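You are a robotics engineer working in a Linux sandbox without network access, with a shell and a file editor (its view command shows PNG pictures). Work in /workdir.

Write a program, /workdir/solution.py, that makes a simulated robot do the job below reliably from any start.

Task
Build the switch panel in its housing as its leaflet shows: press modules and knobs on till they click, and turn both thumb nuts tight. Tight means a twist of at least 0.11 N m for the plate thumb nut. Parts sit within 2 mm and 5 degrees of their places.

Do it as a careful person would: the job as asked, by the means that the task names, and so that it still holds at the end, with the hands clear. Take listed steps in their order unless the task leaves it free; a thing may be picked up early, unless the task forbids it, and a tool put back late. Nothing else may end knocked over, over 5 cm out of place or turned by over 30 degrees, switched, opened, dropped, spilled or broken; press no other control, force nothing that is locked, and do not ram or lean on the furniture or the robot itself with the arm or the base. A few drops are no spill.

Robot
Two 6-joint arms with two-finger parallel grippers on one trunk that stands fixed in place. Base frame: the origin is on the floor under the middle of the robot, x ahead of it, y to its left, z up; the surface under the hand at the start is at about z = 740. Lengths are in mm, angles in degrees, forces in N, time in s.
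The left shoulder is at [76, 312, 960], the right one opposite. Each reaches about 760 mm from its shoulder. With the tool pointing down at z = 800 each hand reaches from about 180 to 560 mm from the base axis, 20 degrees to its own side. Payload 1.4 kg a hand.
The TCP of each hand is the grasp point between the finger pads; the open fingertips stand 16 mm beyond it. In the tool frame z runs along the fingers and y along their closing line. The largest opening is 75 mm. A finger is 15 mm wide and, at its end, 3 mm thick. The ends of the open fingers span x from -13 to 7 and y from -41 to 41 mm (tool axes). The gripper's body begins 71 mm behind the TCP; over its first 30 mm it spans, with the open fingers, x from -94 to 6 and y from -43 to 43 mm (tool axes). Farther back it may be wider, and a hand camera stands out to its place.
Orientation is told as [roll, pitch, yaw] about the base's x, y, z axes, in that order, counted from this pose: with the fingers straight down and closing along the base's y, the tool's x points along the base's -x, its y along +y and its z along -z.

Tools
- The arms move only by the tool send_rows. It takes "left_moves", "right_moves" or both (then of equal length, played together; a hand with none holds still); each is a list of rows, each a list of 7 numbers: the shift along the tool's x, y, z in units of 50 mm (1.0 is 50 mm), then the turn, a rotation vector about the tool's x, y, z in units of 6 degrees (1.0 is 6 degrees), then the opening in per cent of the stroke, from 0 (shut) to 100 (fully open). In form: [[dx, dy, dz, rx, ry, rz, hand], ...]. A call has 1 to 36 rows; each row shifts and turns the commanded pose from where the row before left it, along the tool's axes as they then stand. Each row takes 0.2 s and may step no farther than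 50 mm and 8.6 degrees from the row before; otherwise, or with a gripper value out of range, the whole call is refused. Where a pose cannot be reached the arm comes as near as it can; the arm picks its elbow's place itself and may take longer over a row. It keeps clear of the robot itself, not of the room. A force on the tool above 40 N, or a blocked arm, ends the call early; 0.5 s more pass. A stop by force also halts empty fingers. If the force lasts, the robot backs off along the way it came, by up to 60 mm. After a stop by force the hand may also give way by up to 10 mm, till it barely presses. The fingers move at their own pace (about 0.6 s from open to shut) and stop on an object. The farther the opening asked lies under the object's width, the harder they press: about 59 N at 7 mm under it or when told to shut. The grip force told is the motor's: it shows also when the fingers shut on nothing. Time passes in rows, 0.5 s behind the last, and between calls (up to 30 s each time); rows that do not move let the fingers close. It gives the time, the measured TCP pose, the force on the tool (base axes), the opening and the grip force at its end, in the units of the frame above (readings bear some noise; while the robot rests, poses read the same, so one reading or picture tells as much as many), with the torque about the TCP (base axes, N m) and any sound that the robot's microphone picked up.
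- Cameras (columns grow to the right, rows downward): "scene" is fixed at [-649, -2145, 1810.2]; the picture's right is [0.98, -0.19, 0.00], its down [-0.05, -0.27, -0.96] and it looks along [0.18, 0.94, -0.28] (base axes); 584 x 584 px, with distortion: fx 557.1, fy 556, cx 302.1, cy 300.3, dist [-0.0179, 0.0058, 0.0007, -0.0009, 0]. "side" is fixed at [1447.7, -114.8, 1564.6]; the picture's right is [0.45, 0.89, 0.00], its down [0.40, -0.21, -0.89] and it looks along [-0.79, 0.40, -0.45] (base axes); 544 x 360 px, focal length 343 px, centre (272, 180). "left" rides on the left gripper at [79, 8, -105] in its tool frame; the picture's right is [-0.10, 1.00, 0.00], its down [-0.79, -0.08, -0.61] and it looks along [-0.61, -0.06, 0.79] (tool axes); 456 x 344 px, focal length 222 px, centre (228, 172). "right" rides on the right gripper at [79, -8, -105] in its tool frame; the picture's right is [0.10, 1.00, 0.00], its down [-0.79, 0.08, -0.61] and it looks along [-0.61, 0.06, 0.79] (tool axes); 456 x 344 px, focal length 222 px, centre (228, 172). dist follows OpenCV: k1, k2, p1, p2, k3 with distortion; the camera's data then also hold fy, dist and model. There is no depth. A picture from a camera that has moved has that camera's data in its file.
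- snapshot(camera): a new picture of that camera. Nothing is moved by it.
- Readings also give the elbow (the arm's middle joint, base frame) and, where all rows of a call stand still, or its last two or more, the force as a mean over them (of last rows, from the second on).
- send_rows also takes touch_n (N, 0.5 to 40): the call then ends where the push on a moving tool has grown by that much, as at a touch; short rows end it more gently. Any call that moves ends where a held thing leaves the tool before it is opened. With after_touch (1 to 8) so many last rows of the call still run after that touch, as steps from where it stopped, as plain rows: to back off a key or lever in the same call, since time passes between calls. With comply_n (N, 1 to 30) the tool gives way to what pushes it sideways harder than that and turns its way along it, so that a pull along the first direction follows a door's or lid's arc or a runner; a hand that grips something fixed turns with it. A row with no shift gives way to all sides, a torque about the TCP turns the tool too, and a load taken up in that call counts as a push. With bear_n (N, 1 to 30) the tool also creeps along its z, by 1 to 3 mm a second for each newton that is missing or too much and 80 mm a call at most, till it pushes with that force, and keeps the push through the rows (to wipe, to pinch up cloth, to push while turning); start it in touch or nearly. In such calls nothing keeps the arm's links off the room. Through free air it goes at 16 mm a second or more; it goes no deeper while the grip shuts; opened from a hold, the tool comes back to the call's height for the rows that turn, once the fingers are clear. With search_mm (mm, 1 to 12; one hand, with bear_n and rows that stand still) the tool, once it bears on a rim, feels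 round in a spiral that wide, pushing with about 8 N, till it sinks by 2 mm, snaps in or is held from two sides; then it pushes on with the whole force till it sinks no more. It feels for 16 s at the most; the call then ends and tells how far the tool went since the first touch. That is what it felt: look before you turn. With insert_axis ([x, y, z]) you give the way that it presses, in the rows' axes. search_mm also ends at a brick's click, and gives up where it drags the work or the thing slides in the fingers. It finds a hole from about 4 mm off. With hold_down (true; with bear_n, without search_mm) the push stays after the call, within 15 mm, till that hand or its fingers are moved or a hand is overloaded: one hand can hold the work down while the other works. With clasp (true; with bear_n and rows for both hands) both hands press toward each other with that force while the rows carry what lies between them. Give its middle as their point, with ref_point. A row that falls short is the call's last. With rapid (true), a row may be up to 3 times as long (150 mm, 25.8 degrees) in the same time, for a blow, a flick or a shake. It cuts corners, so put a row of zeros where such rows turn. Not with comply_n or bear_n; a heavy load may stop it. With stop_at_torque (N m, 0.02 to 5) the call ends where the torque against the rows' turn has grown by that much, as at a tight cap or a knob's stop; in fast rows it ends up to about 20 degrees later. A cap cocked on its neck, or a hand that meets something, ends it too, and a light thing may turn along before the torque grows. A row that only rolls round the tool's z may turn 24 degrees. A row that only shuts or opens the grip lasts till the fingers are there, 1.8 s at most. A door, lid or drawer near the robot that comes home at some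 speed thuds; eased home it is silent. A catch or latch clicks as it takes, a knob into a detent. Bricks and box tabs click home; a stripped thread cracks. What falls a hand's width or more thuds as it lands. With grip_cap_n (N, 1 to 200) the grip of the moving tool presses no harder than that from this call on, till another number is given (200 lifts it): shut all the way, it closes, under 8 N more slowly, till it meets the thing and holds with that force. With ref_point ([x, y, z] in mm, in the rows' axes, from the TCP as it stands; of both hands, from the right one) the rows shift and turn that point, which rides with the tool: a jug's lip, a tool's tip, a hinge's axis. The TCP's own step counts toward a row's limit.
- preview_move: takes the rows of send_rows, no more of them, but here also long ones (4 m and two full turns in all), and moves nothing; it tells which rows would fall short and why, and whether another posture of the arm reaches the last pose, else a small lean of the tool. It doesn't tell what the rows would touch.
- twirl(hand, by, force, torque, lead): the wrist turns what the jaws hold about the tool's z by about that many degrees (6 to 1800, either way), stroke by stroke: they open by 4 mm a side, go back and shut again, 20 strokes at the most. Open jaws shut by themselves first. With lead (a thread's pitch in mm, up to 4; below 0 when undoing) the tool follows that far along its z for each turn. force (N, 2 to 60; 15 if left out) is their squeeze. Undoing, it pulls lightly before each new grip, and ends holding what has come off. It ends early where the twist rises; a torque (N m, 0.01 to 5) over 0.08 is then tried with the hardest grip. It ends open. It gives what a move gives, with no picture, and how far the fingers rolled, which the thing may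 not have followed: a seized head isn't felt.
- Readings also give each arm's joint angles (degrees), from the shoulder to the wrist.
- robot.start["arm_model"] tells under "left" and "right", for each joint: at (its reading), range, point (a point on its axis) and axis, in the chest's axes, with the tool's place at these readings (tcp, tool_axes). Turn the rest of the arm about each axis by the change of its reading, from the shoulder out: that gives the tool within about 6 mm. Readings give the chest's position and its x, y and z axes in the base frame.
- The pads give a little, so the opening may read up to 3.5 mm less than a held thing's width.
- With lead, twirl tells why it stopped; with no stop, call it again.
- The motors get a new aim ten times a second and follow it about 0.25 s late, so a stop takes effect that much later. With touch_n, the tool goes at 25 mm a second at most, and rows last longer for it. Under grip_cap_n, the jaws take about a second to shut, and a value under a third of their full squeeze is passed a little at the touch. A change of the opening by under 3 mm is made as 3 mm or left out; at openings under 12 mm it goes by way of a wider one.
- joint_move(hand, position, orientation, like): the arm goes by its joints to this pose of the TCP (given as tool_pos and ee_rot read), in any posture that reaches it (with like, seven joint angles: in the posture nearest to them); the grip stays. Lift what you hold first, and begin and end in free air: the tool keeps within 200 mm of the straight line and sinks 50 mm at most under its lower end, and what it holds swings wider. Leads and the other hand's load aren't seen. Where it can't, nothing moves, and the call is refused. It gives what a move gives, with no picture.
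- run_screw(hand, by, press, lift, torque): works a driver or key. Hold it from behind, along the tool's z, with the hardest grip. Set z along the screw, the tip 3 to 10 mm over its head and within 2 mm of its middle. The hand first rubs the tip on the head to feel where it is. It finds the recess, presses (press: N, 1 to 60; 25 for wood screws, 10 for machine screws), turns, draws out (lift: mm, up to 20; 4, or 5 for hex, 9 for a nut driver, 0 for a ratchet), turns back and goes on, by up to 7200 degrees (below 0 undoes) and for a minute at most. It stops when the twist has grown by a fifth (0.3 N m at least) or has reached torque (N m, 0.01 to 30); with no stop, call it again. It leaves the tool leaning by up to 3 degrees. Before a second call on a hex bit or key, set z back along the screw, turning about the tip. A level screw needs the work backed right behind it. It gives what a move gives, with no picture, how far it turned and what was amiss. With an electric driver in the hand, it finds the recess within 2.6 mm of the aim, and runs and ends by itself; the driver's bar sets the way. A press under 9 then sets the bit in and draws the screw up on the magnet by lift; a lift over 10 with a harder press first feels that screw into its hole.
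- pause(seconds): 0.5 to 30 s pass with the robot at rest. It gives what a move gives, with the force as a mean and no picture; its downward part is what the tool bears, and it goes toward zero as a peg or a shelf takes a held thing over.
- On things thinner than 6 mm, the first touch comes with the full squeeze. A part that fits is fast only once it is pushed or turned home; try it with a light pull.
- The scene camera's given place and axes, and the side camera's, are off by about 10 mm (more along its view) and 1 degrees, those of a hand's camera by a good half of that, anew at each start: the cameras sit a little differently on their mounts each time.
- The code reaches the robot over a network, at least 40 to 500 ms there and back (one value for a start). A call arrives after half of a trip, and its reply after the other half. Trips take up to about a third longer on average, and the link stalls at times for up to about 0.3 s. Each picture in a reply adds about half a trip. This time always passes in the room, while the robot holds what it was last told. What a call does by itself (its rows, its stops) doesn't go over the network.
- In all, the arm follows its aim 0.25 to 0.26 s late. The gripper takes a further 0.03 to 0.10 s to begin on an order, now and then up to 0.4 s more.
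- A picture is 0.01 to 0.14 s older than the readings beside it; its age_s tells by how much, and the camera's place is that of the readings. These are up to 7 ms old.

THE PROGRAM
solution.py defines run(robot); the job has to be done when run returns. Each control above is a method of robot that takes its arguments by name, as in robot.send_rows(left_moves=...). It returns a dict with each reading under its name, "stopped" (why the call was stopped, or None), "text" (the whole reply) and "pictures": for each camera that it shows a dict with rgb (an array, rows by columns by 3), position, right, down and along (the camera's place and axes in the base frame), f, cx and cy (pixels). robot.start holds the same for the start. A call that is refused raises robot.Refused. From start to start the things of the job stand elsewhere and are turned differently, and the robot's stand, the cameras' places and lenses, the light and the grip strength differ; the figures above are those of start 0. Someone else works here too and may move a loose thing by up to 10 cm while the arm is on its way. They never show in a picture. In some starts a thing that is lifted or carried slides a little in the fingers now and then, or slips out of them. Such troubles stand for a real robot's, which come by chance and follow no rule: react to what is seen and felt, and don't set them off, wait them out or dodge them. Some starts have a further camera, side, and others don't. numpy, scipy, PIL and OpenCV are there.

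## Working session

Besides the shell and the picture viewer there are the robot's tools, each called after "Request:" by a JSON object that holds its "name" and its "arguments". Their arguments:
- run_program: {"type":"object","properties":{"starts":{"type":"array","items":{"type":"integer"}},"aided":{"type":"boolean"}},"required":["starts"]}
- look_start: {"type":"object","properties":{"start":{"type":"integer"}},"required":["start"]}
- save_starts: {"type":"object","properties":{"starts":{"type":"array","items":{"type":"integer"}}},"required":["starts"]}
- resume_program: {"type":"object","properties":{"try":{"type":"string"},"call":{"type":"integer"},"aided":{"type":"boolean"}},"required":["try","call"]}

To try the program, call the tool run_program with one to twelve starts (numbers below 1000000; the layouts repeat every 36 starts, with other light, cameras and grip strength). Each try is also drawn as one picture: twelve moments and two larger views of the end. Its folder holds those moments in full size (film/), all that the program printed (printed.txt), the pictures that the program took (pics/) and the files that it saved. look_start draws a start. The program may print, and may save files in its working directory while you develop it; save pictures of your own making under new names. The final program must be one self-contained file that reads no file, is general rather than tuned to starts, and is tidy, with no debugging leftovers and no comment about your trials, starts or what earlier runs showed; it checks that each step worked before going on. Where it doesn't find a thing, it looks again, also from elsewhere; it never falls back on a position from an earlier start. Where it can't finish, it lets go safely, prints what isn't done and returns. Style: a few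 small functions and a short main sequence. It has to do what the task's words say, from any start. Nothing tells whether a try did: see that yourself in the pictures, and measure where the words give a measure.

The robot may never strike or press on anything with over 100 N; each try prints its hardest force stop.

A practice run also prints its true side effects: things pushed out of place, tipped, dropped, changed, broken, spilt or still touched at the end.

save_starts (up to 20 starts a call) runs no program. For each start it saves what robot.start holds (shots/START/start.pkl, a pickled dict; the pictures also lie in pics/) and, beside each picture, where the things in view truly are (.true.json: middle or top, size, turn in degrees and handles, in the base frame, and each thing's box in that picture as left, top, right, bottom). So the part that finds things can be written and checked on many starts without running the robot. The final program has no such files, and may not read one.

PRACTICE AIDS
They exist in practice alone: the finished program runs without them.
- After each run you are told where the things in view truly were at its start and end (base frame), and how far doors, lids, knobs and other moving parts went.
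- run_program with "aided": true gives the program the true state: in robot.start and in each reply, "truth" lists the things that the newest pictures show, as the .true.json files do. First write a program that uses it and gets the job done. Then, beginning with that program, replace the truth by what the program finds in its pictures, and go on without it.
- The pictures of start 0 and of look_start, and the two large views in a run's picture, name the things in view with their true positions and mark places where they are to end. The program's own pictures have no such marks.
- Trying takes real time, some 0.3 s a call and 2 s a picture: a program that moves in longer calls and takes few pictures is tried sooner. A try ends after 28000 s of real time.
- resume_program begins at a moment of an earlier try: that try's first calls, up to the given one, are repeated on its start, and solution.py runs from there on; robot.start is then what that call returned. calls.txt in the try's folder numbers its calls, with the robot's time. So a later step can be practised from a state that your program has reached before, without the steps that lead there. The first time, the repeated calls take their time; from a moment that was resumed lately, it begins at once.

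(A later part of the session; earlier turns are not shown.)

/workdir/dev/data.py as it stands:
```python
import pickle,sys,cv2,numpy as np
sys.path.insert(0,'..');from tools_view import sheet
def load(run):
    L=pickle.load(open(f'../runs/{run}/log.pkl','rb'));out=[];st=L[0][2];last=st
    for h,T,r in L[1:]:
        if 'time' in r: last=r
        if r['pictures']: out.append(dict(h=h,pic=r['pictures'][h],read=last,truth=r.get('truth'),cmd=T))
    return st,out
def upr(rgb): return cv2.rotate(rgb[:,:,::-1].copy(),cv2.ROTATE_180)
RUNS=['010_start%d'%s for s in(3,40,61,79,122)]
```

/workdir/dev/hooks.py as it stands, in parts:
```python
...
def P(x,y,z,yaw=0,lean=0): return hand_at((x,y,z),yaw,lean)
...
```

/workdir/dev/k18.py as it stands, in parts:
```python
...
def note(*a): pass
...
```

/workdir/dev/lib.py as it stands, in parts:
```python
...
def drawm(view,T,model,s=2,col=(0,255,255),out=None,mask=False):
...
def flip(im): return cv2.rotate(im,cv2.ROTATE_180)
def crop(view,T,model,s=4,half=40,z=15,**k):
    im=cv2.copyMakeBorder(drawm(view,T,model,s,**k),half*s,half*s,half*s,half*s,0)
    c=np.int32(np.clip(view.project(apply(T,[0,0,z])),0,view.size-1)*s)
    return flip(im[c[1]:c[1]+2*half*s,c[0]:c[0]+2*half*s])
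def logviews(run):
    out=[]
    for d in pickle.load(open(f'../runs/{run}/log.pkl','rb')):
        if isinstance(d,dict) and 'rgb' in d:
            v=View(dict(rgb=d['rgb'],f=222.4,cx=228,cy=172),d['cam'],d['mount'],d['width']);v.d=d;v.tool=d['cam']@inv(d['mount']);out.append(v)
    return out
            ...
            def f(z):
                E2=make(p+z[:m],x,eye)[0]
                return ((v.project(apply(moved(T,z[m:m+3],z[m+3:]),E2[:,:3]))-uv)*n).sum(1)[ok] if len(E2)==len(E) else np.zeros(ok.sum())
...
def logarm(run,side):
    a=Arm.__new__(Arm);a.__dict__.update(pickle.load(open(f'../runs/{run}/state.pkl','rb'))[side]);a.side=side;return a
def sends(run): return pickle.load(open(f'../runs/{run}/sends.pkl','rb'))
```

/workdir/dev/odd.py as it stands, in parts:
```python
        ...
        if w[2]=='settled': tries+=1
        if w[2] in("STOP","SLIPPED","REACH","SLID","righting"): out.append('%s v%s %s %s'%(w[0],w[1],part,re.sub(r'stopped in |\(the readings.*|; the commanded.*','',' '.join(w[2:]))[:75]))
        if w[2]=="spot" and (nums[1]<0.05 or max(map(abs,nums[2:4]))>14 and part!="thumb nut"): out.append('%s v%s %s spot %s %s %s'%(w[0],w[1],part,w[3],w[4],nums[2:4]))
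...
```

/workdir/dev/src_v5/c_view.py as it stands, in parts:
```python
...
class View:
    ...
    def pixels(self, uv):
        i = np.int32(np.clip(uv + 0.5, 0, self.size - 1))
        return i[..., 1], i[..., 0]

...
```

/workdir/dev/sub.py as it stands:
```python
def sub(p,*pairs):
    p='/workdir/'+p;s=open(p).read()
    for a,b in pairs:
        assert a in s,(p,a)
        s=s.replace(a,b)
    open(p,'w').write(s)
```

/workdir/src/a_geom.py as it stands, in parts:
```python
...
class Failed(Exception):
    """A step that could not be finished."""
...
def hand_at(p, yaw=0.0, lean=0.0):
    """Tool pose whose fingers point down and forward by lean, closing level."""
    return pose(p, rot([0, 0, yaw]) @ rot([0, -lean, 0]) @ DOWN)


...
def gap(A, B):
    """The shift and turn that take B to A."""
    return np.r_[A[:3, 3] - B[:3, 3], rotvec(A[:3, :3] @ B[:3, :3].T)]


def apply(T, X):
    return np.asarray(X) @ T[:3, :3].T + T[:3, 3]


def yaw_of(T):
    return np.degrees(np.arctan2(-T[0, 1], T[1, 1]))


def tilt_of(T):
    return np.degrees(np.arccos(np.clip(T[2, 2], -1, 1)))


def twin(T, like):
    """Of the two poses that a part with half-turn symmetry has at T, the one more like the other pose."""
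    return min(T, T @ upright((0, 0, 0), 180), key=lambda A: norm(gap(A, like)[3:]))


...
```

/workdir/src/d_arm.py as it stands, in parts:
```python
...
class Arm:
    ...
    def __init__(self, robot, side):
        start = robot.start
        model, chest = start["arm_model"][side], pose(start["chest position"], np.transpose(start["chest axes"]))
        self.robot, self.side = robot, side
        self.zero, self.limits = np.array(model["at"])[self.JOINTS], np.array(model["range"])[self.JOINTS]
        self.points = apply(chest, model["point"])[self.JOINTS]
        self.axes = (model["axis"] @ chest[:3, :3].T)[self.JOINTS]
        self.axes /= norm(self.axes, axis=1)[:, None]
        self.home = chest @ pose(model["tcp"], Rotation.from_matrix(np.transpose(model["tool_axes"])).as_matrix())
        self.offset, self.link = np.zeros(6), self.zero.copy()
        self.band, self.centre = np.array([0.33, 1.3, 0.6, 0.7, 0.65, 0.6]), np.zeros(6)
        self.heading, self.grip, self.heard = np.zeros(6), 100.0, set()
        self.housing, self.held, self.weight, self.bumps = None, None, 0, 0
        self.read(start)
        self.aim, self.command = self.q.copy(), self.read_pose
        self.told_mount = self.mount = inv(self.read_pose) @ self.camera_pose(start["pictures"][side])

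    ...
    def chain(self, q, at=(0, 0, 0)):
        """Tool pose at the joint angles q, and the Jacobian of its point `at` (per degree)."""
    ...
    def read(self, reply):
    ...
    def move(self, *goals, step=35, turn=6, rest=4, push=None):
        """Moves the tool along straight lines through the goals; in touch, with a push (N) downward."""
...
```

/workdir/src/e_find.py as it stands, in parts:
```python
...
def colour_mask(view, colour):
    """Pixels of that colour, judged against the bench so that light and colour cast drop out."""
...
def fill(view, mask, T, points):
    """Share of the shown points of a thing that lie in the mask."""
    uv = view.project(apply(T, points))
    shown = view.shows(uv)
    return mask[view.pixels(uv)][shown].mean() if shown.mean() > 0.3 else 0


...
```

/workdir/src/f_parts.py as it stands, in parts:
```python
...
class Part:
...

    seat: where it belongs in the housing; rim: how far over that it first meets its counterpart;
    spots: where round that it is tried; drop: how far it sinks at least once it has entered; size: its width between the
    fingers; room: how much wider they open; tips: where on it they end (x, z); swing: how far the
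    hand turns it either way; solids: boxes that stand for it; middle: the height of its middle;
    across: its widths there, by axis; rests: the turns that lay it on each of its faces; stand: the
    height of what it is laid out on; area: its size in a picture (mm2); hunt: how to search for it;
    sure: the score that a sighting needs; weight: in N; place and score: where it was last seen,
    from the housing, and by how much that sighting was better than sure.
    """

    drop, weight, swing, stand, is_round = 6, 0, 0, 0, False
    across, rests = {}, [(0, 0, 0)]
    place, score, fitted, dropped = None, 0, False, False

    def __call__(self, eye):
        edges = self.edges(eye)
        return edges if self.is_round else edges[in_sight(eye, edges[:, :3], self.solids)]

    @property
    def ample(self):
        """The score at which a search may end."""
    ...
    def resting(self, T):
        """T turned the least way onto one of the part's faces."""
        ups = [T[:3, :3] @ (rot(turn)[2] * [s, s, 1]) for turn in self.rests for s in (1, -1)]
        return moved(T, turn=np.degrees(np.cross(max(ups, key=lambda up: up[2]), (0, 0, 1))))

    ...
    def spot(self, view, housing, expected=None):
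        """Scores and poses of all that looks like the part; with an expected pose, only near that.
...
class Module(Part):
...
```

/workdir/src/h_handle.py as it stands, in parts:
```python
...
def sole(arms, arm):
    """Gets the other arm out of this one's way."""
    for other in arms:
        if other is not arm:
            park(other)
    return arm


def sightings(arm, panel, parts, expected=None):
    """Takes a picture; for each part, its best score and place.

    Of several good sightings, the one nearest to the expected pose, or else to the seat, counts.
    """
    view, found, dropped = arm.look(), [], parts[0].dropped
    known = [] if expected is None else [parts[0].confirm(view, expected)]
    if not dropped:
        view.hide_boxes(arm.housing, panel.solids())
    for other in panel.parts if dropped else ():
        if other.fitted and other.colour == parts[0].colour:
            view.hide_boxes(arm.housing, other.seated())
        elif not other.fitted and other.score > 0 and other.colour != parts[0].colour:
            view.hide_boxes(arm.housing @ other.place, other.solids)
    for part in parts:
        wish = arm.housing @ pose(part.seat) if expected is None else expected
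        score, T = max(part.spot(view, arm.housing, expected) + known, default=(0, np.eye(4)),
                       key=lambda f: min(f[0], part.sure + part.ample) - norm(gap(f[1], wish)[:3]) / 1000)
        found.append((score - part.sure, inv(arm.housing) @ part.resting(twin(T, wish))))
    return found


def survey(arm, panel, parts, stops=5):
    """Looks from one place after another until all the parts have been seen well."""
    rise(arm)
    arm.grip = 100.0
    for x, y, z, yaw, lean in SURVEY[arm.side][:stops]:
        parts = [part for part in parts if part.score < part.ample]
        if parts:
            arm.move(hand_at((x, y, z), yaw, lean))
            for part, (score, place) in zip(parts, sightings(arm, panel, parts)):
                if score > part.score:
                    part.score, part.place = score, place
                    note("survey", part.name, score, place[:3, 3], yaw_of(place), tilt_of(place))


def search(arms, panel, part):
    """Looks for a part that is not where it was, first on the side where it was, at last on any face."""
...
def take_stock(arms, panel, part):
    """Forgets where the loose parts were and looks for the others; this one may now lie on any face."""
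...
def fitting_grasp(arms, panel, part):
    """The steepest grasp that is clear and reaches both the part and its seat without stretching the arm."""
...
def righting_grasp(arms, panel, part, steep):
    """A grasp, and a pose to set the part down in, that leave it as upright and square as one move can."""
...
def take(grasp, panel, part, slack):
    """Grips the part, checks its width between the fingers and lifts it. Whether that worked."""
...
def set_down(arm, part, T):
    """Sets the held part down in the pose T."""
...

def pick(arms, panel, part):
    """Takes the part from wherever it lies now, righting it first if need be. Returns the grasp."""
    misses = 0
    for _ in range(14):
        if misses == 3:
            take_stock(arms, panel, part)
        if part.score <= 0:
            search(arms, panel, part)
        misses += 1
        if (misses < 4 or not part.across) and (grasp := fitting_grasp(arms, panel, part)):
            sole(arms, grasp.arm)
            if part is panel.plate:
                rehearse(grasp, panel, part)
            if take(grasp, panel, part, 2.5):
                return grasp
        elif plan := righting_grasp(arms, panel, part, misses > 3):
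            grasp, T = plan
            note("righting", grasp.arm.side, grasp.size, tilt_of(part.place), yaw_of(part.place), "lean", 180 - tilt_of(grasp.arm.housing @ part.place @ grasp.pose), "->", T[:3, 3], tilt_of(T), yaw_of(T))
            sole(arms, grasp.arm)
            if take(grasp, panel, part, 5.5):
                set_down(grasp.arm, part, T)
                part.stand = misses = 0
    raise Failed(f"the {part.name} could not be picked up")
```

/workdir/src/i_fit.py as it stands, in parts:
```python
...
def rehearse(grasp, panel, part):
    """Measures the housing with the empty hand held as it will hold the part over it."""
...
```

Request:
{"name": "run_program", "arguments": {"starts": [2045,2027,2033,2035,2017,2018]}}

```text
start 2045: the program ran to its end; ended at 2086 s after 997 calls; force stops 0; side effects: none; picture: runs/040_start2045/film.png
truly, at the start (base frame, mm): brass cover plate middle [640.0, -135.0, 760.0], turned -90.0 degrees; black dimmer module middle [500.0, 171.0, 764.0], turned -70.0 degrees; white switch module middle [420.0, 217.0, 760.0], turned -81.0 degrees; blue dimmer module middle [413.0, 135.0, 764.0], turned -116.0 degrees; red switch module middle [648.0, 362.0, 760.0], turned -80.0 degrees; yellow dimmer module middle [640.0, 216.0, 764.0], turned -80.0 degrees; green switch module middle [508.0, 309.0, 760.0], turned -65.0 degrees; plate thumb nut middle [475.0, 44.0, 755.0], turned -90.0 degrees; plate thumb nut middle [484.0, 7.0, 755.0], turned -88.0 degrees; black dimmer knob middle [477.0, -36.0, 756.0], turned -84.0 degrees; blue dimmer knob middle [475.0, -112.0, 756.0], turned -90.0 degrees; yellow dimmer knob middle [475.0, -164.0, 756.0], turned -90.0 degrees; copper lock lever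 middle [465.0, -480.0, 757.0], turned -90.0 degrees; black lock lever middle [520.0, -480.0, 757.0], turned -90.0 degrees; brass lock lever middle [575.0, -480.0, 757.0], turned -90.0 degrees; dead bolt middle [650.0, -456.0, 748.0], turned -90.0 degrees
truly, at the end (base frame, mm): brass cover plate middle [610.0, 80.0, 792.0], turned -90.0 degrees; black dimmer module middle [644.0, 111.0, 783.0], turned -90.0 degrees; white switch module middle [644.0, 80.0, 779.0], turned -90.0 degrees; blue dimmer module middle [644.0, 49.0, 783.0], turned -90.0 degrees; red switch module middle [576.0, 111.0, 779.0], turned -90.0 degrees; yellow dimmer module middle [576.0, 80.0, 783.0], turned -90.0 degrees; green switch module middle [576.0, 49.0, 779.0], turned -90.0 degrees; plate thumb nut middle [610.0, 140.0, 794.0], turned -96.0 degrees; plate thumb nut middle [610.0, 20.0, 794.0], turned -102.0 degrees; black dimmer knob middle [644.0, 111.0, 806.0], turned -63.0 degrees; blue dimmer knob middle [644.0, 49.0, 806.0], turned -68.0 degrees; yellow dimmer knob middle [576.0, 80.0, 806.0], turned -64.0 degrees; copper lock lever middle [465.0, -480.0, 757.0], turned -90.0 degrees; black lock lever middle [520.0, -480.0, 757.0], turned -90.0 degrees; dead bolt middle [650.0, -456.0, 748.0], turned -90.0 degrees
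t 2086.2

start 2027: the program ran to its end; ended at 1939 s after 1006 calls; force stops 0; side effects: none; picture: runs/040_start2027/film.png
truly, at the start (base frame, mm): brass cover plate middle [590.0, -135.0, 760.0], turned -90.0 degrees; black dimmer module middle [539.0, 268.0, 764.0], turned -100.0 degrees; white switch module middle [522.0, 207.0, 760.0], turned -67.0 degrees; blue dimmer module middle [398.0, 190.0, 764.0], turned -118.0 degrees; red switch module middle [693.0, 336.0, 760.0], turned -65.0 degrees; yellow dimmer module middle [437.0, 108.0, 764.0], turned -121.0 degrees; green switch module middle [464.0, 317.0, 760.0], turned -68.0 degrees; plate thumb nut middle [425.0, 44.0, 755.0], turned -90.0 degrees; plate thumb nut middle [423.0, -19.0, 755.0], turned -83.0 degrees; black dimmer knob middle [425.0, -60.0, 756.0], turned -90.0 degrees; blue dimmer knob middle [425.0, -112.0, 756.0], turned -90.0 degrees; yellow dimmer knob middle [425.0, -164.0, 756.0], turned -90.0 degrees; copper lock lever middle [415.0, -480.0, 757.0], turned -90.0 degrees; black lock lever middle [470.0, -480.0, 757.0], turned -90.0 degrees; brass lock lever middle [525.0, -480.0, 757.0], turned -90.0 degrees; water pipe leaflet middle [420.0, 746.0, 873.0], turned 180.0 degrees
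truly, at the end (base frame, mm): brass cover plate middle [561.0, 79.0, 792.0], turned -90.0 degrees; black dimmer module middle [594.0, 111.0, 783.0], turned -90.0 degrees; white switch module middle [594.0, 80.0, 779.0], turned -90.0 degrees; blue dimmer module middle [594.0, 49.0, 783.0], turned -90.0 degrees; red switch module middle [526.0, 111.0, 779.0], turned -90.0 degrees; yellow dimmer module middle [526.0, 80.0, 783.0], turned -90.0 degrees; green switch module middle [526.0, 49.0, 779.0], turned -90.0 degrees; plate thumb nut middle [560.0, 140.0, 794.0], turned -100.0 degrees; plate thumb nut middle [560.0, 20.0, 794.0], turned -87.0 degrees; black dimmer knob middle [594.0, 111.0, 806.0], turned -65.0 degrees; blue dimmer knob middle [594.0, 49.0, 806.0], turned -66.0 degrees; yellow dimmer knob middle [526.0, 80.0, 806.0], turned -63.0 degrees; copper lock lever middle [415.0, -480.0, 757.0], turned -90.0 degrees; black lock lever middle [470.0, -480.0, 757.0], turned -90.0 degrees; dead bolt middle [600.0, -456.0, 748.0], turned -90.0 degrees; latch bolt middle [661.0, -475.0, 748.0], turned -90.0 degrees
t 1938.9

start 2033: the program ran to its end; ended at 2128 s after 1017 calls; force stops 0; side effects: none; picture: runs/040_start2033/film.png
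truly, at the start (base frame, mm): brass cover plate middle [590.0, -135.0, 760.0], turned -90.0 degrees; black dimmer module middle [588.0, 265.0, 764.0], turned -85.0 degrees; white switch module middle [336.0, 311.0, 760.0], turned -129.0 degrees; blue dimmer module middle [406.0, 140.0, 764.0], turned -69.0 degrees; red switch module middle [526.0, 343.0, 760.0], turned -77.0 degrees; yellow dimmer module middle [641.0, 215.0, 764.0], turned -107.0 degrees; green switch module middle [374.0, 233.0, 760.0], turned -124.0 degrees; plate thumb nut middle [425.0, 44.0, 755.0], turned -90.0 degrees; plate thumb nut middle [425.0, -8.0, 755.0], turned -90.0 degrees; black dimmer knob middle [432.0, -48.0, 756.0], turned -91.0 degrees; blue dimmer knob middle [425.0, -112.0, 756.0], turned -90.0 degrees; yellow dimmer knob middle [425.0, -164.0, 756.0], turned -90.0 degrees; copper lock lever middle [415.0, -480.0, 757.0], turned -90.0 degrees; black lock lever middle [470.0, -480.0, 757.0], turned -90.0 degrees; brass lock lever middle [525.0, -480.0, 757.0], turned -90.0 degrees; dead bolt middle [600.0, -455.0, 748.0], turned -90.0 degrees
truly, at the end (base frame, mm): brass cover plate middle [560.0, 80.0, 792.0], turned -90.0 degrees; black dimmer module middle [594.0, 111.0, 783.0], turned -90.0 degrees; white switch module middle [594.0, 80.0, 779.0], turned -90.0 degrees; blue dimmer module middle [594.0, 49.0, 783.0], turned -90.0 degrees; red switch module middle [526.0, 111.0, 779.0], turned -90.0 degrees; yellow dimmer module middle [526.0, 80.0, 783.0], turned -90.0 degrees; green switch module middle [526.0, 49.0, 779.0], turned -90.0 degrees; plate thumb nut middle [560.0, 140.0, 794.0], turned -114.0 degrees; plate thumb nut middle [560.0, 20.0, 794.0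], turned -110.0 degrees; black dimmer knob middle [594.0, 111.0, 806.0], turned -67.0 degrees; blue dimmer knob middle [594.0, 49.0, 806.0], turned -66.0 degrees; yellow dimmer knob middle [526.0, 80.0, 806.0], turned -63.0 degrees; copper lock lever middle [415.0, -480.0, 757.0], turned -90.0 degrees; black lock lever middle [470.0, -480.0, 757.0], turned -90.0 degrees; dead bolt middle [600.0, -455.0, 748.0], turned -90.0 degrees; latch bolt middle [661.0, -475.0, 748.0], turned -90.0 degrees
t 2128.3

start 2035: the program ran to its end; ended at 173 s after 90 calls; force stops 0; side effects: none; picture: runs/040_start2035/film.png
truly, at the start (base frame, mm): brass cover plate middle [590.0, -135.0, 760.0], turned -90.0 degrees; black dimmer module middle [640.0, 315.0, 764.0], turned -89.0 degrees; white switch module middle [362.0, 238.0, 760.0], turned -85.0 degrees; blue dimmer module middle [427.0, 139.0, 764.0], turned -58.0 degrees; red switch module middle [567.0, 372.0, 760.0], turned -83.0 degrees; yellow dimmer module middle [659.0, 206.0, 764.0], turned -112.0 degrees; green switch module middle [488.0, 313.0, 760.0], turned -69.0 degrees; black dimmer knob middle [425.0, -60.0, 756.0], turned -90.0 degrees; blue dimmer knob middle [425.0, -111.0, 756.0], turned -92.0 degrees; yellow dimmer knob middle [425.0, -164.0, 756.0], turned -90.0 degrees; copper lock lever middle [415.0, -480.0, 757.0], turned -90.0 degrees; black lock lever middle [470.0, -480.0, 757.0], turned -90.0 degrees; brass lock lever middle [525.0, -480.0, 757.0], turned -90.0 degrees; water pipe leaflet middle [420.0, 746.0, 873.0], turned 180.0 degrees; dead bolt middle [600.0, -456.0, 748.0], turned -90.0 degrees; latch bolt middle [661.0, -475.0, 748.0], turned -90.0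 degrees
truly, at the end (base frame, mm): brass cover plate middle [590.0, -135.0, 760.0], turned -90.0 degrees; black dimmer module middle [640.0, 315.0, 764.0], turned -89.0 degrees; white switch module middle [362.0, 238.0, 760.0], turned -85.0 degrees; blue dimmer module middle [594.0, 49.0, 783.0], turned -90.0 degrees; red switch module middle [567.0, 372.0, 760.0], turned -83.0 degrees; yellow dimmer module middle [659.0, 206.0, 764.0], turned -112.0 degrees; green switch module middle [488.0, 313.0, 760.0], turned -69.0 degrees; plate thumb nut middle [423.0, 28.0, 755.0], turned -99.0 degrees; plate thumb nut middle [425.0, -8.0, 755.0], turned -90.0 degrees; black dimmer knob middle [425.0, -60.0, 756.0], turned -90.0 degrees; blue dimmer knob middle [425.0, -111.0, 756.0], turned -92.0 degrees; yellow dimmer knob middle [425.0, -164.0, 756.0], turned -90.0 degrees; copper lock lever middle [415.0, -480.0, 757.0], turned -90.0 degrees; black lock lever middle [470.0, -480.0, 757.0], turned -90.0 degrees; brass lock lever middle [525.0, -480.0, 757.0], turned -90.0 degrees; dead bolt middle [600.0, -456.0, 748.0], turned -90.0 degrees
Stopped: the white module could not be picked up. Not fitted: white module, black module, green module, yellow module, red module, cover plate, thumb nut, thumb nut, yellow knob, blue knob, black knob
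t 173.3

start 2017: the program ran to its end; ended at 2115 s after 1073 calls; force stops 0; side effects: none; picture: runs/040_start2017/film.png
truly, at the start (base frame, mm): brass cover plate middle [590.0, -185.0, 760.0], turned -90.0 degrees; black dimmer module middle [567.0, 235.0, 764.0], turned -83.0 degrees; white switch module middle [405.0, 293.0, 760.0], turned -106.0 degrees; blue dimmer module middle [394.0, 158.0, 764.0], turned -88.0 degrees; red switch module middle [478.0, 294.0, 760.0], turned -102.0 degrees; yellow dimmer module middle [540.0, 165.0, 764.0], turned -61.0 degrees; green switch module middle [444.0, 217.0, 760.0], turned -94.0 degrees; plate thumb nut middle [427.0, -19.0, 755.0], turned -85.0 degrees; plate thumb nut middle [425.0, -58.0, 755.0], turned -90.0 degrees; black dimmer knob middle [425.0, -110.0, 756.0], turned -90.0 degrees; blue dimmer knob middle [425.0, -162.0, 756.0], turned -90.0 degrees; yellow dimmer knob middle [423.0, -229.0, 756.0], turned -89.0 degrees
truly, at the end (base frame, mm): brass cover plate middle [561.0, 29.0, 792.0], turned -90.0 degrees; black dimmer module middle [594.0, 61.0, 783.0], turned -90.0 degrees; white switch module middle [594.0, 30.0, 779.0], turned -90.0 degrees; blue dimmer module middle [594.0, -1.0, 783.0], turned -90.0 degrees; red switch module middle [526.0, 61.0, 779.0], turned -90.0 degrees; yellow dimmer module middle [526.0, 30.0, 783.0], turned -90.0 degrees; green switch module middle [526.0, -1.0, 779.0], turned -91.0 degrees; plate thumb nut middle [560.0, 90.0, 794.0], turned -82.0 degrees; plate thumb nut middle [560.0, -30.0, 794.0], turned -124.0 degrees; black dimmer knob middle [594.0, 61.0, 806.0], turned -66.0 degrees; blue dimmer knob middle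 [594.0, -1.0, 806.0], turned -82.0 degrees; yellow dimmer knob middle [526.0, 30.0, 806.0], turned -65.0 degrees; copper lock lever middle [415.0, -530.0, 757.0], turned -90.0 degrees; black lock lever middle [470.0, -530.0, 757.0], turned -90.0 degrees; brass lock lever middle [525.0, -530.0, 757.0], turned -90.0 degrees; dead bolt middle [600.0, -506.0, 748.0], turned -90.0 degrees
t 2115.1

start 2018: the program ran to its end; ended at 2089 s after 1122 calls; force stops 0; side effects: none; picture: runs/040_start2018/film.png
truly, at the start (base frame, mm): brass cover plate middle [590.0, -185.0, 760.0], turned -90.0 degrees; black dimmer module middle [614.0, 240.0, 764.0], turned -70.0 degrees; white switch module middle [535.0, 180.0, 760.0], turned -99.0 degrees; blue dimmer module middle [420.0, 104.0, 764.0], turned -126.0 degrees; red switch module middle [619.0, 177.0, 760.0], turned -59.0 degrees; yellow dimmer module middle [466.0, 181.0, 764.0], turned -114.0 degrees; green switch module middle [444.0, 245.0, 760.0], turned -81.0 degrees; plate thumb nut middle [425.0, -6.0, 755.0], turned -90.0 degrees; plate thumb nut middle [430.0, -41.0, 755.0], turned -88.0 degrees; black dimmer knob middle [430.0, -98.0, 756.0], turned -89.0 degrees; blue dimmer knob middle [425.0, -162.0, 756.0], turned -90.0 degrees; yellow dimmer knob middle [423.0, -229.0, 756.0], turned -87.0 degrees; copper lock lever middle [415.0, -530.0, 757.0], turned -90.0 degrees; black lock lever middle [470.0, -530.0, 757.0], turned -90.0 degrees; water pipe leaflet middle [420.0, 696.0, 873.0], turned -180.0 degrees; brass lock lever middle [525.0, -530.0, 757.0], turned -90.0 degrees
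truly, at the end (base frame, mm): brass cover plate middle [560.0, 29.0, 792.0], turned -90.0 degrees; black dimmer module middle [594.0, 61.0, 783.0], turned -89.0 degrees; white switch module middle [594.0, 30.0, 779.0], turned -90.0 degrees; blue dimmer module middle [594.0, -1.0, 783.0], turned -90.0 degrees; red switch module middle [526.0, 61.0, 779.0], turned -90.0 degrees; yellow dimmer module middle [526.0, 30.0, 783.0], turned -90.0 degrees; green switch module middle [526.0, -1.0, 779.0], turned -90.0 degrees; plate thumb nut middle [560.0, 90.0, 794.0], turned -85.0 degrees; plate thumb nut middle [560.0, -30.0, 794.0], turned -106.0 degrees; black dimmer knob middle [594.0, 61.0, 806.0], turned -66.0 degrees; blue dimmer knob middle [594.0, -1.0, 806.0], turned -67.0 degrees; yellow dimmer knob middle [526.0, 30.0, 806.0], turned -62.0 degrees; copper lock lever middle [415.0, -530.0, 757.0], turned -90.0 degrees; black lock lever middle [470.0, -530.0, 757.0], turned -90.0 degrees; brass lock lever middle [525.0, -530.0, 757.0], turned -90.0 degrees; dead bolt middle [600.0, -505.0, 748.0], turned -90.0 degrees
t 2089.3
```

```bash
cd /workdir/dev; cut -c1-150 ../runs/040_start2035/notes.txt | grep -v "press\|stir"; python odd.py 040 14
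```

```text
   2  -1 mount 0.97
  21   4 calibrated right 5 [-0. 0.6 -0.2 -2.6 -2.3 2.7] [566.1 95.6 783. ] 1.73
  26   5 survey blue module 0.28 [-138.9 61.9 -44.1] 32.43 0.00
  26   5 survey yellow module 0.07 [88.6 133.9 -42.7] 42.19 0.00
  26   5 survey cover plate 0.26 [25.5 -213.6 -36. ] 0.28 0.00
  26   5 survey thumb nut 0.28 [-143.7 -53.6 -33.6] -1.73 0.00
  26   5 survey thumb nut 0.28 [-143.7 -53.6 -33.6] -1.73 0.00
  26   5 survey blue knob 0.28 [-137. -189.6 -41. ] -1.73 0.00
  26   5 survey black knob 0.24 [-138.1 -138.3 -39.9] -1.73 0.00
  32   6 survey white module 0.27 [173. -220.7 -43.4] -2.74 0.00
  32   6 survey black module 0.29 [75.2 242.2 -42.2] 47.85 0.00
  32   6 survey green module 0.09 [-75. 236.5 -43.4] -18.33 0.00
  32   6 survey red module 0.11 [6.2 297.4 -42.9] -16.85 0.00
  32   6 survey yellow knob 0.05 [-133.2 -243.5 -41.8] -1.73 0.00
  37   7 survey yellow module 0.09 [87.4 125.7 -41.8] -70.36 0.00
  37   7 survey yellow knob 0.18 [-137.3 -241.4 -38.2] -1.73 0.00
  43   9 survey green module 0.23 [-78.8 232.6 -42.7] -34.09 0.00
  43   9 survey red module 0.16 [-4.4 282.6 -40. ] -34.25 0.00
  46   9 mount 0.96
  65  14 calibrated left 5 [0. 0. 0. 0.2 1.1 2.6] [562.2 79.3 783. ] -0.36
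  69  15 survey yellow module 0.22 [91.7 125.9 -41.8] -15.90 0.00
  69  15 ===== blue module
  73  16 spot 40 0.32 [5.5 -3.3 1.8 0. -0. -0.4] 0.00
  76  17 spot 23 0.28 [-0.2 1.1 -0. -0. -0. 0.1] 0.00
  82  17 down 1 [0.3 -0.9 1.7 0.4 0.4 -0. ] tilt 35.00
  82  18 spot 8 0.26 [-0. -0.5 -0.3 -0. 0. -0.2] 0.00
  85  18 settle 2
  87  18 shut left 20.00
  92  19 measure 0.88 [-0.1 0.6 -0.2 0. -0.2 0. ] 0.96 [-0.5 1.2 0.9 0.1 -0. 0.1] off [-2.1 0.2 35.2 0.2 0.6 -0.1]
  97  20 measure 0.85 [0.2 0. -0. 0.1 -0.1 0. ] 0.96 [0.6 -0.5 1.4 -0. -0.2 0. ] off [1.1 -0.1 28.5 0.3 0.1 -0.1]
 100  20 settled 0.50 0 2 2 [1. -0.4 27.8 0.1 0.1 0.3]
 102  20  landed [-1. 0.6 -0.4 0.3 0.5 0.3]
 117  20   ['heard: snap']
 126  20 ===== white module
 133  21 survey black module 0.26 [74.5 233.2 -44.9] 2.06 0.22
 133  21 survey green module 0.30 [-74. 232.4 -46.1] 20.16 0.22
 133  21 survey yellow module 0.28 [92. 124.5 -44.9] -19.34 0.22
 133  21 survey cover plate 0.11 [25.6 -218.3 -37.2] -0.16 0.22
 133  21 survey blue knob 0.19 [-138.8 -194.3 -40.5] 0.20 0.22
 133  21 survey black knob 0.21 [-138.6 -143.2 -40.7] 0.20 0.22
 136  22 survey red module 0.34 [8.7 296.5 -46.9] 7.59 0.22
 139  23 survey thumb nut 0.28 [-138.2 -52.1 -36. ] 0.20 0.22
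 139  23 survey thumb nut 0.28 [-138.2 -52.1 -36. ] 0.20 0.22
 139  23 survey yellow knob 0.08 [-137.4 -243.9 -35.2] 0.20 0.22
 143  24 survey yellow knob 0.17 [82.5 130.6 -36. ] 0.20 0.22
 147  25 survey cover plate 0.25 [29.9 -218.5 -35. ] -0.24 0.22
 153  26 survey white module 0.04 [137.9 -168.8 -5.5] -114.76 180.00
 156  27 survey white module 0.30 [172.4 -221.1 -43.2] -2.33 0.00
040_start2017 t=2102
     74 v12 blue module STOP None [-2.7 -11.2 -0.7]
     74 v12 blue module REACH
     78 v12 blue module STOP None [-0.1 -1.8 2.2]
     78 v12 blue module REACH
     80 v12 blue module STOP None [-4. -13. 0.]
     80 v12 blue module REACH
     120 v21 blue module righting left 23 0.00 4.17 lean 10.00 -> [428.9 398.8 740. ] 0.00 15.00
     394 green module unsettled
     720 thumb nut unsettled
     thumb nut: 3 tries
     thumb nut: 3 tries
040_start2018 t=2077
     490 v57 red module righting left 23 0.22 31.59 lean 30.00 -> [431.8 200.3 740. ] 0.00 -15.00
     600 v67 red module measure 0.90 [-1.9, -0.4, -0.2, 0.0, -0.1, 0.0]
040_start2027 t=1926
     127 blue module unsettled
     267 v34 green module spot 23 0.34 [36.8, -75.1]
     488 v56 cover plate measure 0.86 [0.3, -0.0, -3.5, -0.5, 0.2, 0.4]
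     thumb nut: 3 tries
040_start2033 t=2115
     347 v40 yellow module measure 0.84 [-2.2, 0.2, -1.6, 0.0, -0.2, 0.0]
     thumb nut: 3 tries
     thumb nut: 4 tries
040_start2035 t=156
040_start2045 t=2072
     268 black module unsettled
     295 v32 green module spot 40 0.30 [-0.4, -15.6]
     418 yellow module unsettled
     586 v57 cover plate measure 0.84 [0.2, -0.2, -4.6, -0.6, 0.3, -0.1]
     thumb nut: 3 tries
```

```bash
cd /workdir/dev; cat > k31.py <<'E'
from lib import *
V=logviews('040_start2035');part=Module('white');ims=[]
for k in (6,27,21):
    v=V[k];f=sorted(part.spot(v,v.d['housing']),key=lambda f:-f[0])
    print(k,[(round(s,2),np.round(T[:3,3]),round(tilt_of(T))) for s,T in f[:3]])
    im=drawm(v,None,part,1);m=np.uint8(colour_mask(v,'white'))*255
    ims.append(np.vstack([flip(im),flip(cv2.merge([m,m,m])),cv2.resize(crop(v,f[0][1],part,4,40),(456,456))]))
cv2.imwrite('../v/a.png',np.hstack(ims))
E
python k31.py; grep -n "STOP\|REACH" -B3 -A2 ../runs/040_start2017/notes.txt | cut -c1-150 | head -40
```

```text
6 [(np.float64(0.77), array([ 746., -120.,  740.]), 0), (np.float64(0.3), array([372., 230., 739.]), 0), (np.float64(0.13), array([ 610., -111.,  739.]), 0)]
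27 [(np.float64(0.8), array([ 745., -120.,  740.]), 0), (np.float64(0.32), array([372., 229., 740.]), 0), (np.float64(0.32), array([900., 326., 742.]), 0)]
21 [(np.float64(0.93), array([362., 240., 740.]), 0), (np.float64(0.3), array([517.,  12., 739.]), 0), (np.float64(0.26), array([ 770., -381.,  741.]), 0)]
16-  42   7 mount 0.91
17-  63  12 calibrated left 5 [-0. -0. -0.5 -1.9 2. -2.6] [575.7 36.3 783. ] 0.17
18-  64  12 ===== blue module
19:  74  12 STOP None [-2.7 -11.2 -0.7]
20:  74  12 REACH
21:  78  12 STOP None [-0.1 -1.8 2.2]
22:  78  12 REACH
23:  80  12 STOP None [-4. -13. 0.]
24:  80  12 REACH
25-  89  13 survey white module 0.36 [-157.4 264.6 -44.9] -14.95 0.00
26-  89  13 survey black module 0.24 [2.8 205.9 -43.9] 7.15 0.00
```

View /workdir/v/a.png

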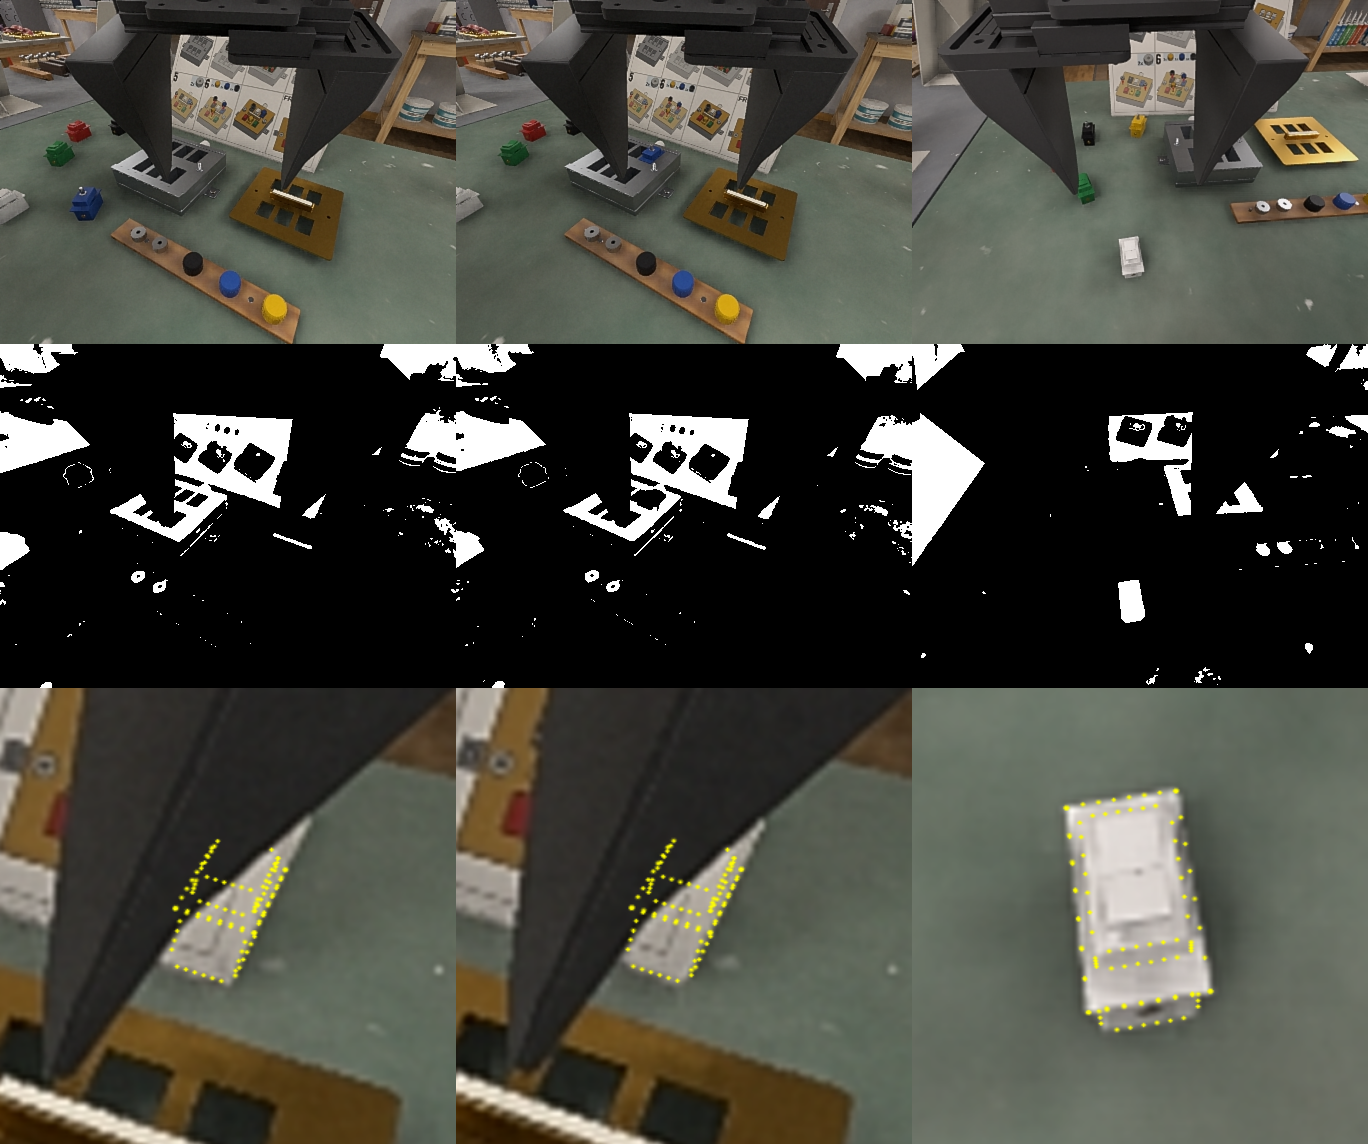

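```bash
cd /workdir/dev; cat > k32.py <<'E'
from lib import *
run='040_start2017'
for s in sends(run):
    if 64<s['time']<82:
        arm=logarm(run,s['side']);P=lambda q:arm.chain(q+arm.offset)[0]
        A=P(s['aims'][-1]);B=P(s['q'])
        print(round(s['time']),s['side'],len(s['aims']),'aim',A[:3,3],round(yaw_of(A)),round(180-tilt_of(A)),'got',B[:3,3],round(yaw_of(B)),round(180-tilt_of(B)),'q',s['q'],'aimq',s['aims'][-1])
print(arm.limits.T)
E
python k32.py; sed -n 1,16p ../runs/040_start2017/notes.txt | cut -c1-100; grep -n "^ *\(9[0-9]\|1[0-7][0-9]\) " ../runs/040_start2017/notes.txt | grep -v survey | cut -c1-130
```

```text
65 left 1 aim [551.78  56.75 878.17] -20 43 got [546.    57.65 858.75] -20 42 q [27.48 38.65 88.65 13.82 92.74  8.09] aimq [27.17 37.13 87.49 14.63 92.29  7.79]
66 left 2 aim [550.88  57.34 898.25] -21 43 got [547.72  56.85 882.57] -20 42 q [27.47 36.89 86.04 17.78 92.76  8.12] aimq [27.17 35.5  85.32 18.51 92.29  7.64]
70 left 11 aim [294.44 333.37 951.86] 0 1 got [299.67 330.18 950.57] 0 0 q [ -6.11   3.4  108.42  70.79  88.06  -3.48] aimq [ -6.5    2.57 109.07  71.25  88.63  -4.03]
75 right 15 aim [353.56 171.   840.65] 2 41 got [352.74 169.88 848.  ] 3 40 q [ 64.68  54.44  58.57  44.25 126.32  53.83] aimq [ 65.23  56.98  55.64  46.13 128.46  54.82]
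76 right 1 aim [353.16 175.16 879.11] 3 42 got [353.92 169.8  861.58] 2 41 q [ 64.97  54.13  56.36  46.92 127.87  54.82] aimq [ 65.03  52.39  55.93  47.01 126.95  54.52]
79 right 1 aim [354.65 166.72 833.75] 3 41 got [354.31 169.69 856.47] 2 41 q [ 64.91  54.41  56.99  45.95 127.73  54.22] aimq [ 64.95  56.98  57.13  44.9  128.29  53.28]
81 right 1 aim [359.51 171.76 841.59] 3 41 got [356.03 170.12 856.98] 2 41 q [ 64.76  54.48  56.81  45.79 127.69  54.17] aimq [ 64.66  56.98  55.64  44.9  128.12  53.28]
[[-148.  -88.    2.  -88.    2. -118.]
 [ 173.  118.  175.   88.  178.  118.]]
   2  -1 mount 0.94
  22   4 calibrated right 5 [-0. 0.4 -0.4 0.3 -2.2 1.3] [557.3 43. 783. ] 0.79
  27   5 survey yellow module 0.36 [-22.7 136.4 -44.1] 30.97 0.00
  27   5 survey cover plate 0.20 [28.4 -215.5 -32.2] 0.33 0.00
  27   5 survey thumb nut 0.28 [-136.7 -51. -33. ] -0.79 0.00
  27   5 survey thumb nut 0.28 [-136.7 -51. -33. ] -0.79 0.00
  27   5 survey yellow knob 0.22 [-135.9 -262.2 -39.1] -0.79 0.00
  27   5 survey blue knob 0.28 [-134.1 -194. -39.6] -0.79 0.00
  27   5 survey black knob 0.24 [-134.8 -141. -38.8] -0.79 0.00
  33   6 survey blue module 0.36 [-167.6 129.9 -42.3] 1.43 0.00
  33   6 survey white module 0.37 [-156.1 268.3 -43.4] -16.09 0.00
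  33   6 survey black module 0.02 [6.7 213.1 -42.3] -26.16 0.00
  33   6 survey green module 0.34 [-117.4 188. -41.1] -6.21 0.00
  33   6 survey red module 0.32 [-83.3 266.9 -42.3] -11.62 0.00
  38   7 survey black module 0.25 [7. 210.5 -44.7] 8.73 0.00
  42   7 mount 0.91
41: 120  21 righting left 23 0.00 4.17 lean 10.00 -> [428.9 398.8 740. ] 0.00 15.00
42: 125  22 spot 40 0.41 [2.2 2. 0.1 -0. 0. -2. ] 0.00
43: 129  23 spot 23 0.44 [0.1 -0.5 -0.2 -0. -0. -0.4] 0.00
44: 138  23 down 1 [-1.3 -0. -0.3 0.3 0.6 -0.1] tilt 10.00
45: 138  24 spot 8 0.35 [-0.2 0.4 0.5 -0. 0. 0.3] 0.00
46: 143  24 settle 1
47: 145  24 shut left 25.90
48: 164  25 spot 40 0.42 [2. 1.9 0.6 0. -0. -0.3] 0.00
49: 168  26 spot 23 0.42 [-0.2 0.1 0.2 0. 0. 0.2] 0.00
50: 177  26 down 1 [0.2 0.4 1.5 -0.2 0.6 0.1] tilt 41.00
51: 177  27 spot 8 0.36 [-0.3 0. 0.1 0. 0. -0.2] 0.00
```

```bash
cd /workdir/dev; cat > k33.py <<'E'
from lib import *
import os
out=[]
for r in sorted(glob.glob('../runs/03[13589]*')+glob.glob('../runs/040*')):
    run=os.path.basename(r)
    try: S=sends(run)
    except: continue
    for side in('left','right'):
        s=max([s for s in S if s['side']==side],key=lambda s:s['q'][0]*(1 if side=='right' else -1))
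        arm=logarm(run,side);B=arm.chain(s['q']+arm.offset)[0]
        out.append((abs(s['q'][0]),run,side,B[:3,3],round(yaw_of(B)),round(180-tilt_of(B)),s['q'][1:3]))
for o in sorted(out,key=lambda o:-o[0])[:14]: print(round(o[0]),*o[1:])
E
python k33.py
```

```text
66 033_start1026 right [338.03 131.95 850.07] -16 41 [55.16 55.72]
65 031_start1009 right [349.69 169.58 846.98] 3 40 [53.95 59.63]
65 040_start2017 right [353.92 169.8  861.58] 2 41 [54.13 56.36]
65 039_start2022 right [315.11 136.24 847.96] 3 32 [46.57 69.9 ]
65 035_start1014 right [316.86 138.26 850.18] 3 32 [46.69 69.2 ]
64 033_start1023 right [348.25 156.6  851.09] -2 38 [54.75 55.6 ]
63 038_start1015 right [333.39 118.72 846.89] 15 38 [38.24 87.65]
62 033_start1015 right [332.03 116.27 845.75] 15 38 [37.78 88.68]
60 031_start1013 right [329.1   78.39 846.35] 22 38 [ 29.41 103.15]
55 033_start1018 right [370.15  96.67 845.17] 30 38 [35.29 94.77]
55 038_start1018 right [369.66  94.58 845.06] 29 38 [35.29 94.55]
53 033_start1020 right [413.84 129.04 845.44] 32 37 [45.92 75.66]
51 038_start1016 right [431.68 109.95 841.59] 28 41 [43.96 81.92]
51 033_start1016 right [432.64 109.94 844.57] 29 41 [43.7  81.77]
```

```bash
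cd /workdir/dev; python - <<'E'
from sub import sub
sub('src/d_arm.py',
("""        self.points = apply(chest""","""        self.limits[0] = (-63, 120) if side == "left" else (-120, 63)    # farther in, the trunk is in the way
        self.points = apply(chest"""))
sub('src/e_find.py',
('''    """Share of the shown points of a thing that lie in the mask."""''','''    """Share of the shown points of a thing that lie in the mask; less if much of it is hidden."""'''),
("""    return mask[view.pixels(uv)][shown].mean() if shown.mean() > 0.3 else 0
""","""    return mask[view.pixels(uv)][shown].sum() / max(shown.sum(), 0.75 * len(uv))
"""))
sub('src/f_parts.py',
("""    from the housing, and by how much that sighting was better than sure.
""","""    from the housing, and by how much that sighting was better than sure; misses: the places where
    it could not be taken.
"""),
("place, score, fitted, dropped = None, 0, False, False","place, score, misses, fitted, dropped = None, 0, (), False, False"))
sub('src/h_handle.py',
("""    Of several good sightings, the one nearest to the expected pose, or else to the seat, counts.
""","""    Of several good sightings, the one nearest to the expected pose, or else to the seat, counts.
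    With no expected pose, a sighting counts half for each miss at its place.
"""),
("""        score, T = max(part.spot(view, arm.housing, expected) + known, default=(0, np.eye(4)),
                       key=lambda f: min(f[0], part.sure + part.ample) - norm(gap(f[1], wish)[:3]) / 1000)
        found.append((score - part.sure, inv(arm.housing) @ part.resting(twin(T, wish))))
""","""        options = [(-1, np.eye(4))]
        for score, T in part.spot(view, arm.housing, expected) + known:
            doubts = sum(norm(gap(arm.housing @ miss, T)[:2]) < 30 for miss in part.misses if expected is None)
            options.append(((score - part.sure) / 2 ** doubts, T))
        score, T = max(options, key=lambda o: min(o[0], part.ample) - norm(gap(o[1], wish)[:3]) / 1000 + (o[0] > 0))
        found.append((score, inv(arm.housing) @ part.resting(twin(T, wish))))
"""),
("""    \"\"\"Looks from one place after another until all the parts have been seen well.\"\"\"
""","""    \"\"\"Looks from one place, then from further ones until all the parts have been seen well.\"\"\"
"""),
("""        parts = [part for part in parts if part.score < part.ample]
        if parts:
            arm.move(hand_at((x, y, z), yaw, lean))
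            for part, (score, place) in zip(parts, sightings(arm, panel, parts)):
                if score > part.score:
                    part.score, part.place = score, place
                    note("survey", part.name, score, place[:3, 3], yaw_of(place), tilt_of(place))
""","""        if parts:
            arm.move(hand_at((x, y, z), yaw, lean))
            for part, (score, place) in zip(parts, sightings(arm, panel, parts)):
                if score > part.score:
                    part.score, part.place = score, place
                    note("survey", part.name, score, place[:3, 3], yaw_of(place), tilt_of(place))
        parts = [part for part in parts if part.score < part.ample]
"""))
s=open('/workdir/src/h_handle.py').read()
a=s.index('def pick(')
new='''def pick(arms, panel, part):
    """Takes the part from wherever it lies now, righting it first if need be. Returns the grasp."""
    part.misses = []
    for _ in range(14):
        if len(part.misses) == 3:
            take_stock(arms, panel, part)
        if part.score <= 0:
            search(arms, panel, part)
        steep = len(part.misses) > 2 and bool(part.across)
        part.misses.append(part.place)
        if not steep and (grasp := fitting_grasp(arms, panel, part)):
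            sole(arms, grasp.arm)
            if part is panel.plate:
                rehearse(grasp, panel, part)
            if take(grasp, panel, part, 2.5):
                return grasp
        elif plan := righting_grasp(arms, panel, part, steep):
            grasp, T = plan
            note("righting", grasp.arm.side, grasp.size, tilt_of(part.place), yaw_of(part.place), "lean", 180 - tilt_of(grasp.arm.housing @ part.place @ grasp.pose), "->", T[:3, 3], tilt_of(T), yaw_of(T))
            sole(arms, grasp.arm)
            if take(grasp, panel, part, 5.5):
                set_down(grasp.arm, part, T)
                part.stand, part.misses = 0, []
        else:
            note("NOGRASP", part.place[:3, 3], tilt_of(part.place))
            part.score = 0
    raise Failed(f"the {part.name} could not be picked up")


'''
open('/workdir/src/h_handle.py','w').write(s[:a]+new)
E
sed -i 's/"SLID","righting"/"SLID","righting","NOGRASP"/' odd.py; cat k18.py
```

```text
from lib import *
from truth import layout
import multiprocessing as mp
class R: pass
st=pickle.load(open('../shots/0/start.pkl','rb'));r=R();r.start=st
arms=[Arm(r,'left'),Arm(r,'right')]
def note(*a): pass
def setup(n):
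    L=layout(n);pl=[t for k,t in L.items() if 'cover plate' in k][0]['centre'];H=upright((pl[0]-30,pl[1]+215,783))
    for a in arms: a.housing=H
    panel=Panel();nuts=sorted([t for k,t in L.items() if 'thumb' in k],key=lambda t:-t['centre'][1])
    for p in panel.parts:
        ts=[t for k,t in L.items() if all(w in k for w in p.name.split())]
        if isinstance(p,Nut): ts=[nuts[panel.nuts.index(p)]]
        if ts: t=ts[0];p.place=inv(H)@upright((*t['centre'][:2],t['foot_top_z'][0]),(t['yaw']+180)%180-90);p.score=.3
    return panel
def one(n):
    panel=setup(n);row=[];t0=time.time()
    for p in panel.parts:
        if p.place is None: row.append(' -- ');p.fitted=True;continue
        g=fitting_grasp(arms,panel,p)
        if g: row.append(' %s%d'%(g.arm.side[0],round(180-tilt_of(g.pose))))
        else:
            try:
                g,T=righting_grasp(arms,panel,p);p.place=inv(g.arm.housing)@p.resting(T);g2=fitting_grasp(arms,panel,p)
                row.append(' F%s%d>%s%s'%(g.arm.side[0],round(180-tilt_of(g.pose)),np.int32(T[:2,3]),g2 is not None))
            except Failed: row.append(' XXX')
        p.fitted=True
    return '%2d %s %.1f'%(n,''.join(row),time.time()-t0)
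if __name__=='__main__': print('\n'.join(mp.Pool(2).map(one,range(36))))
```

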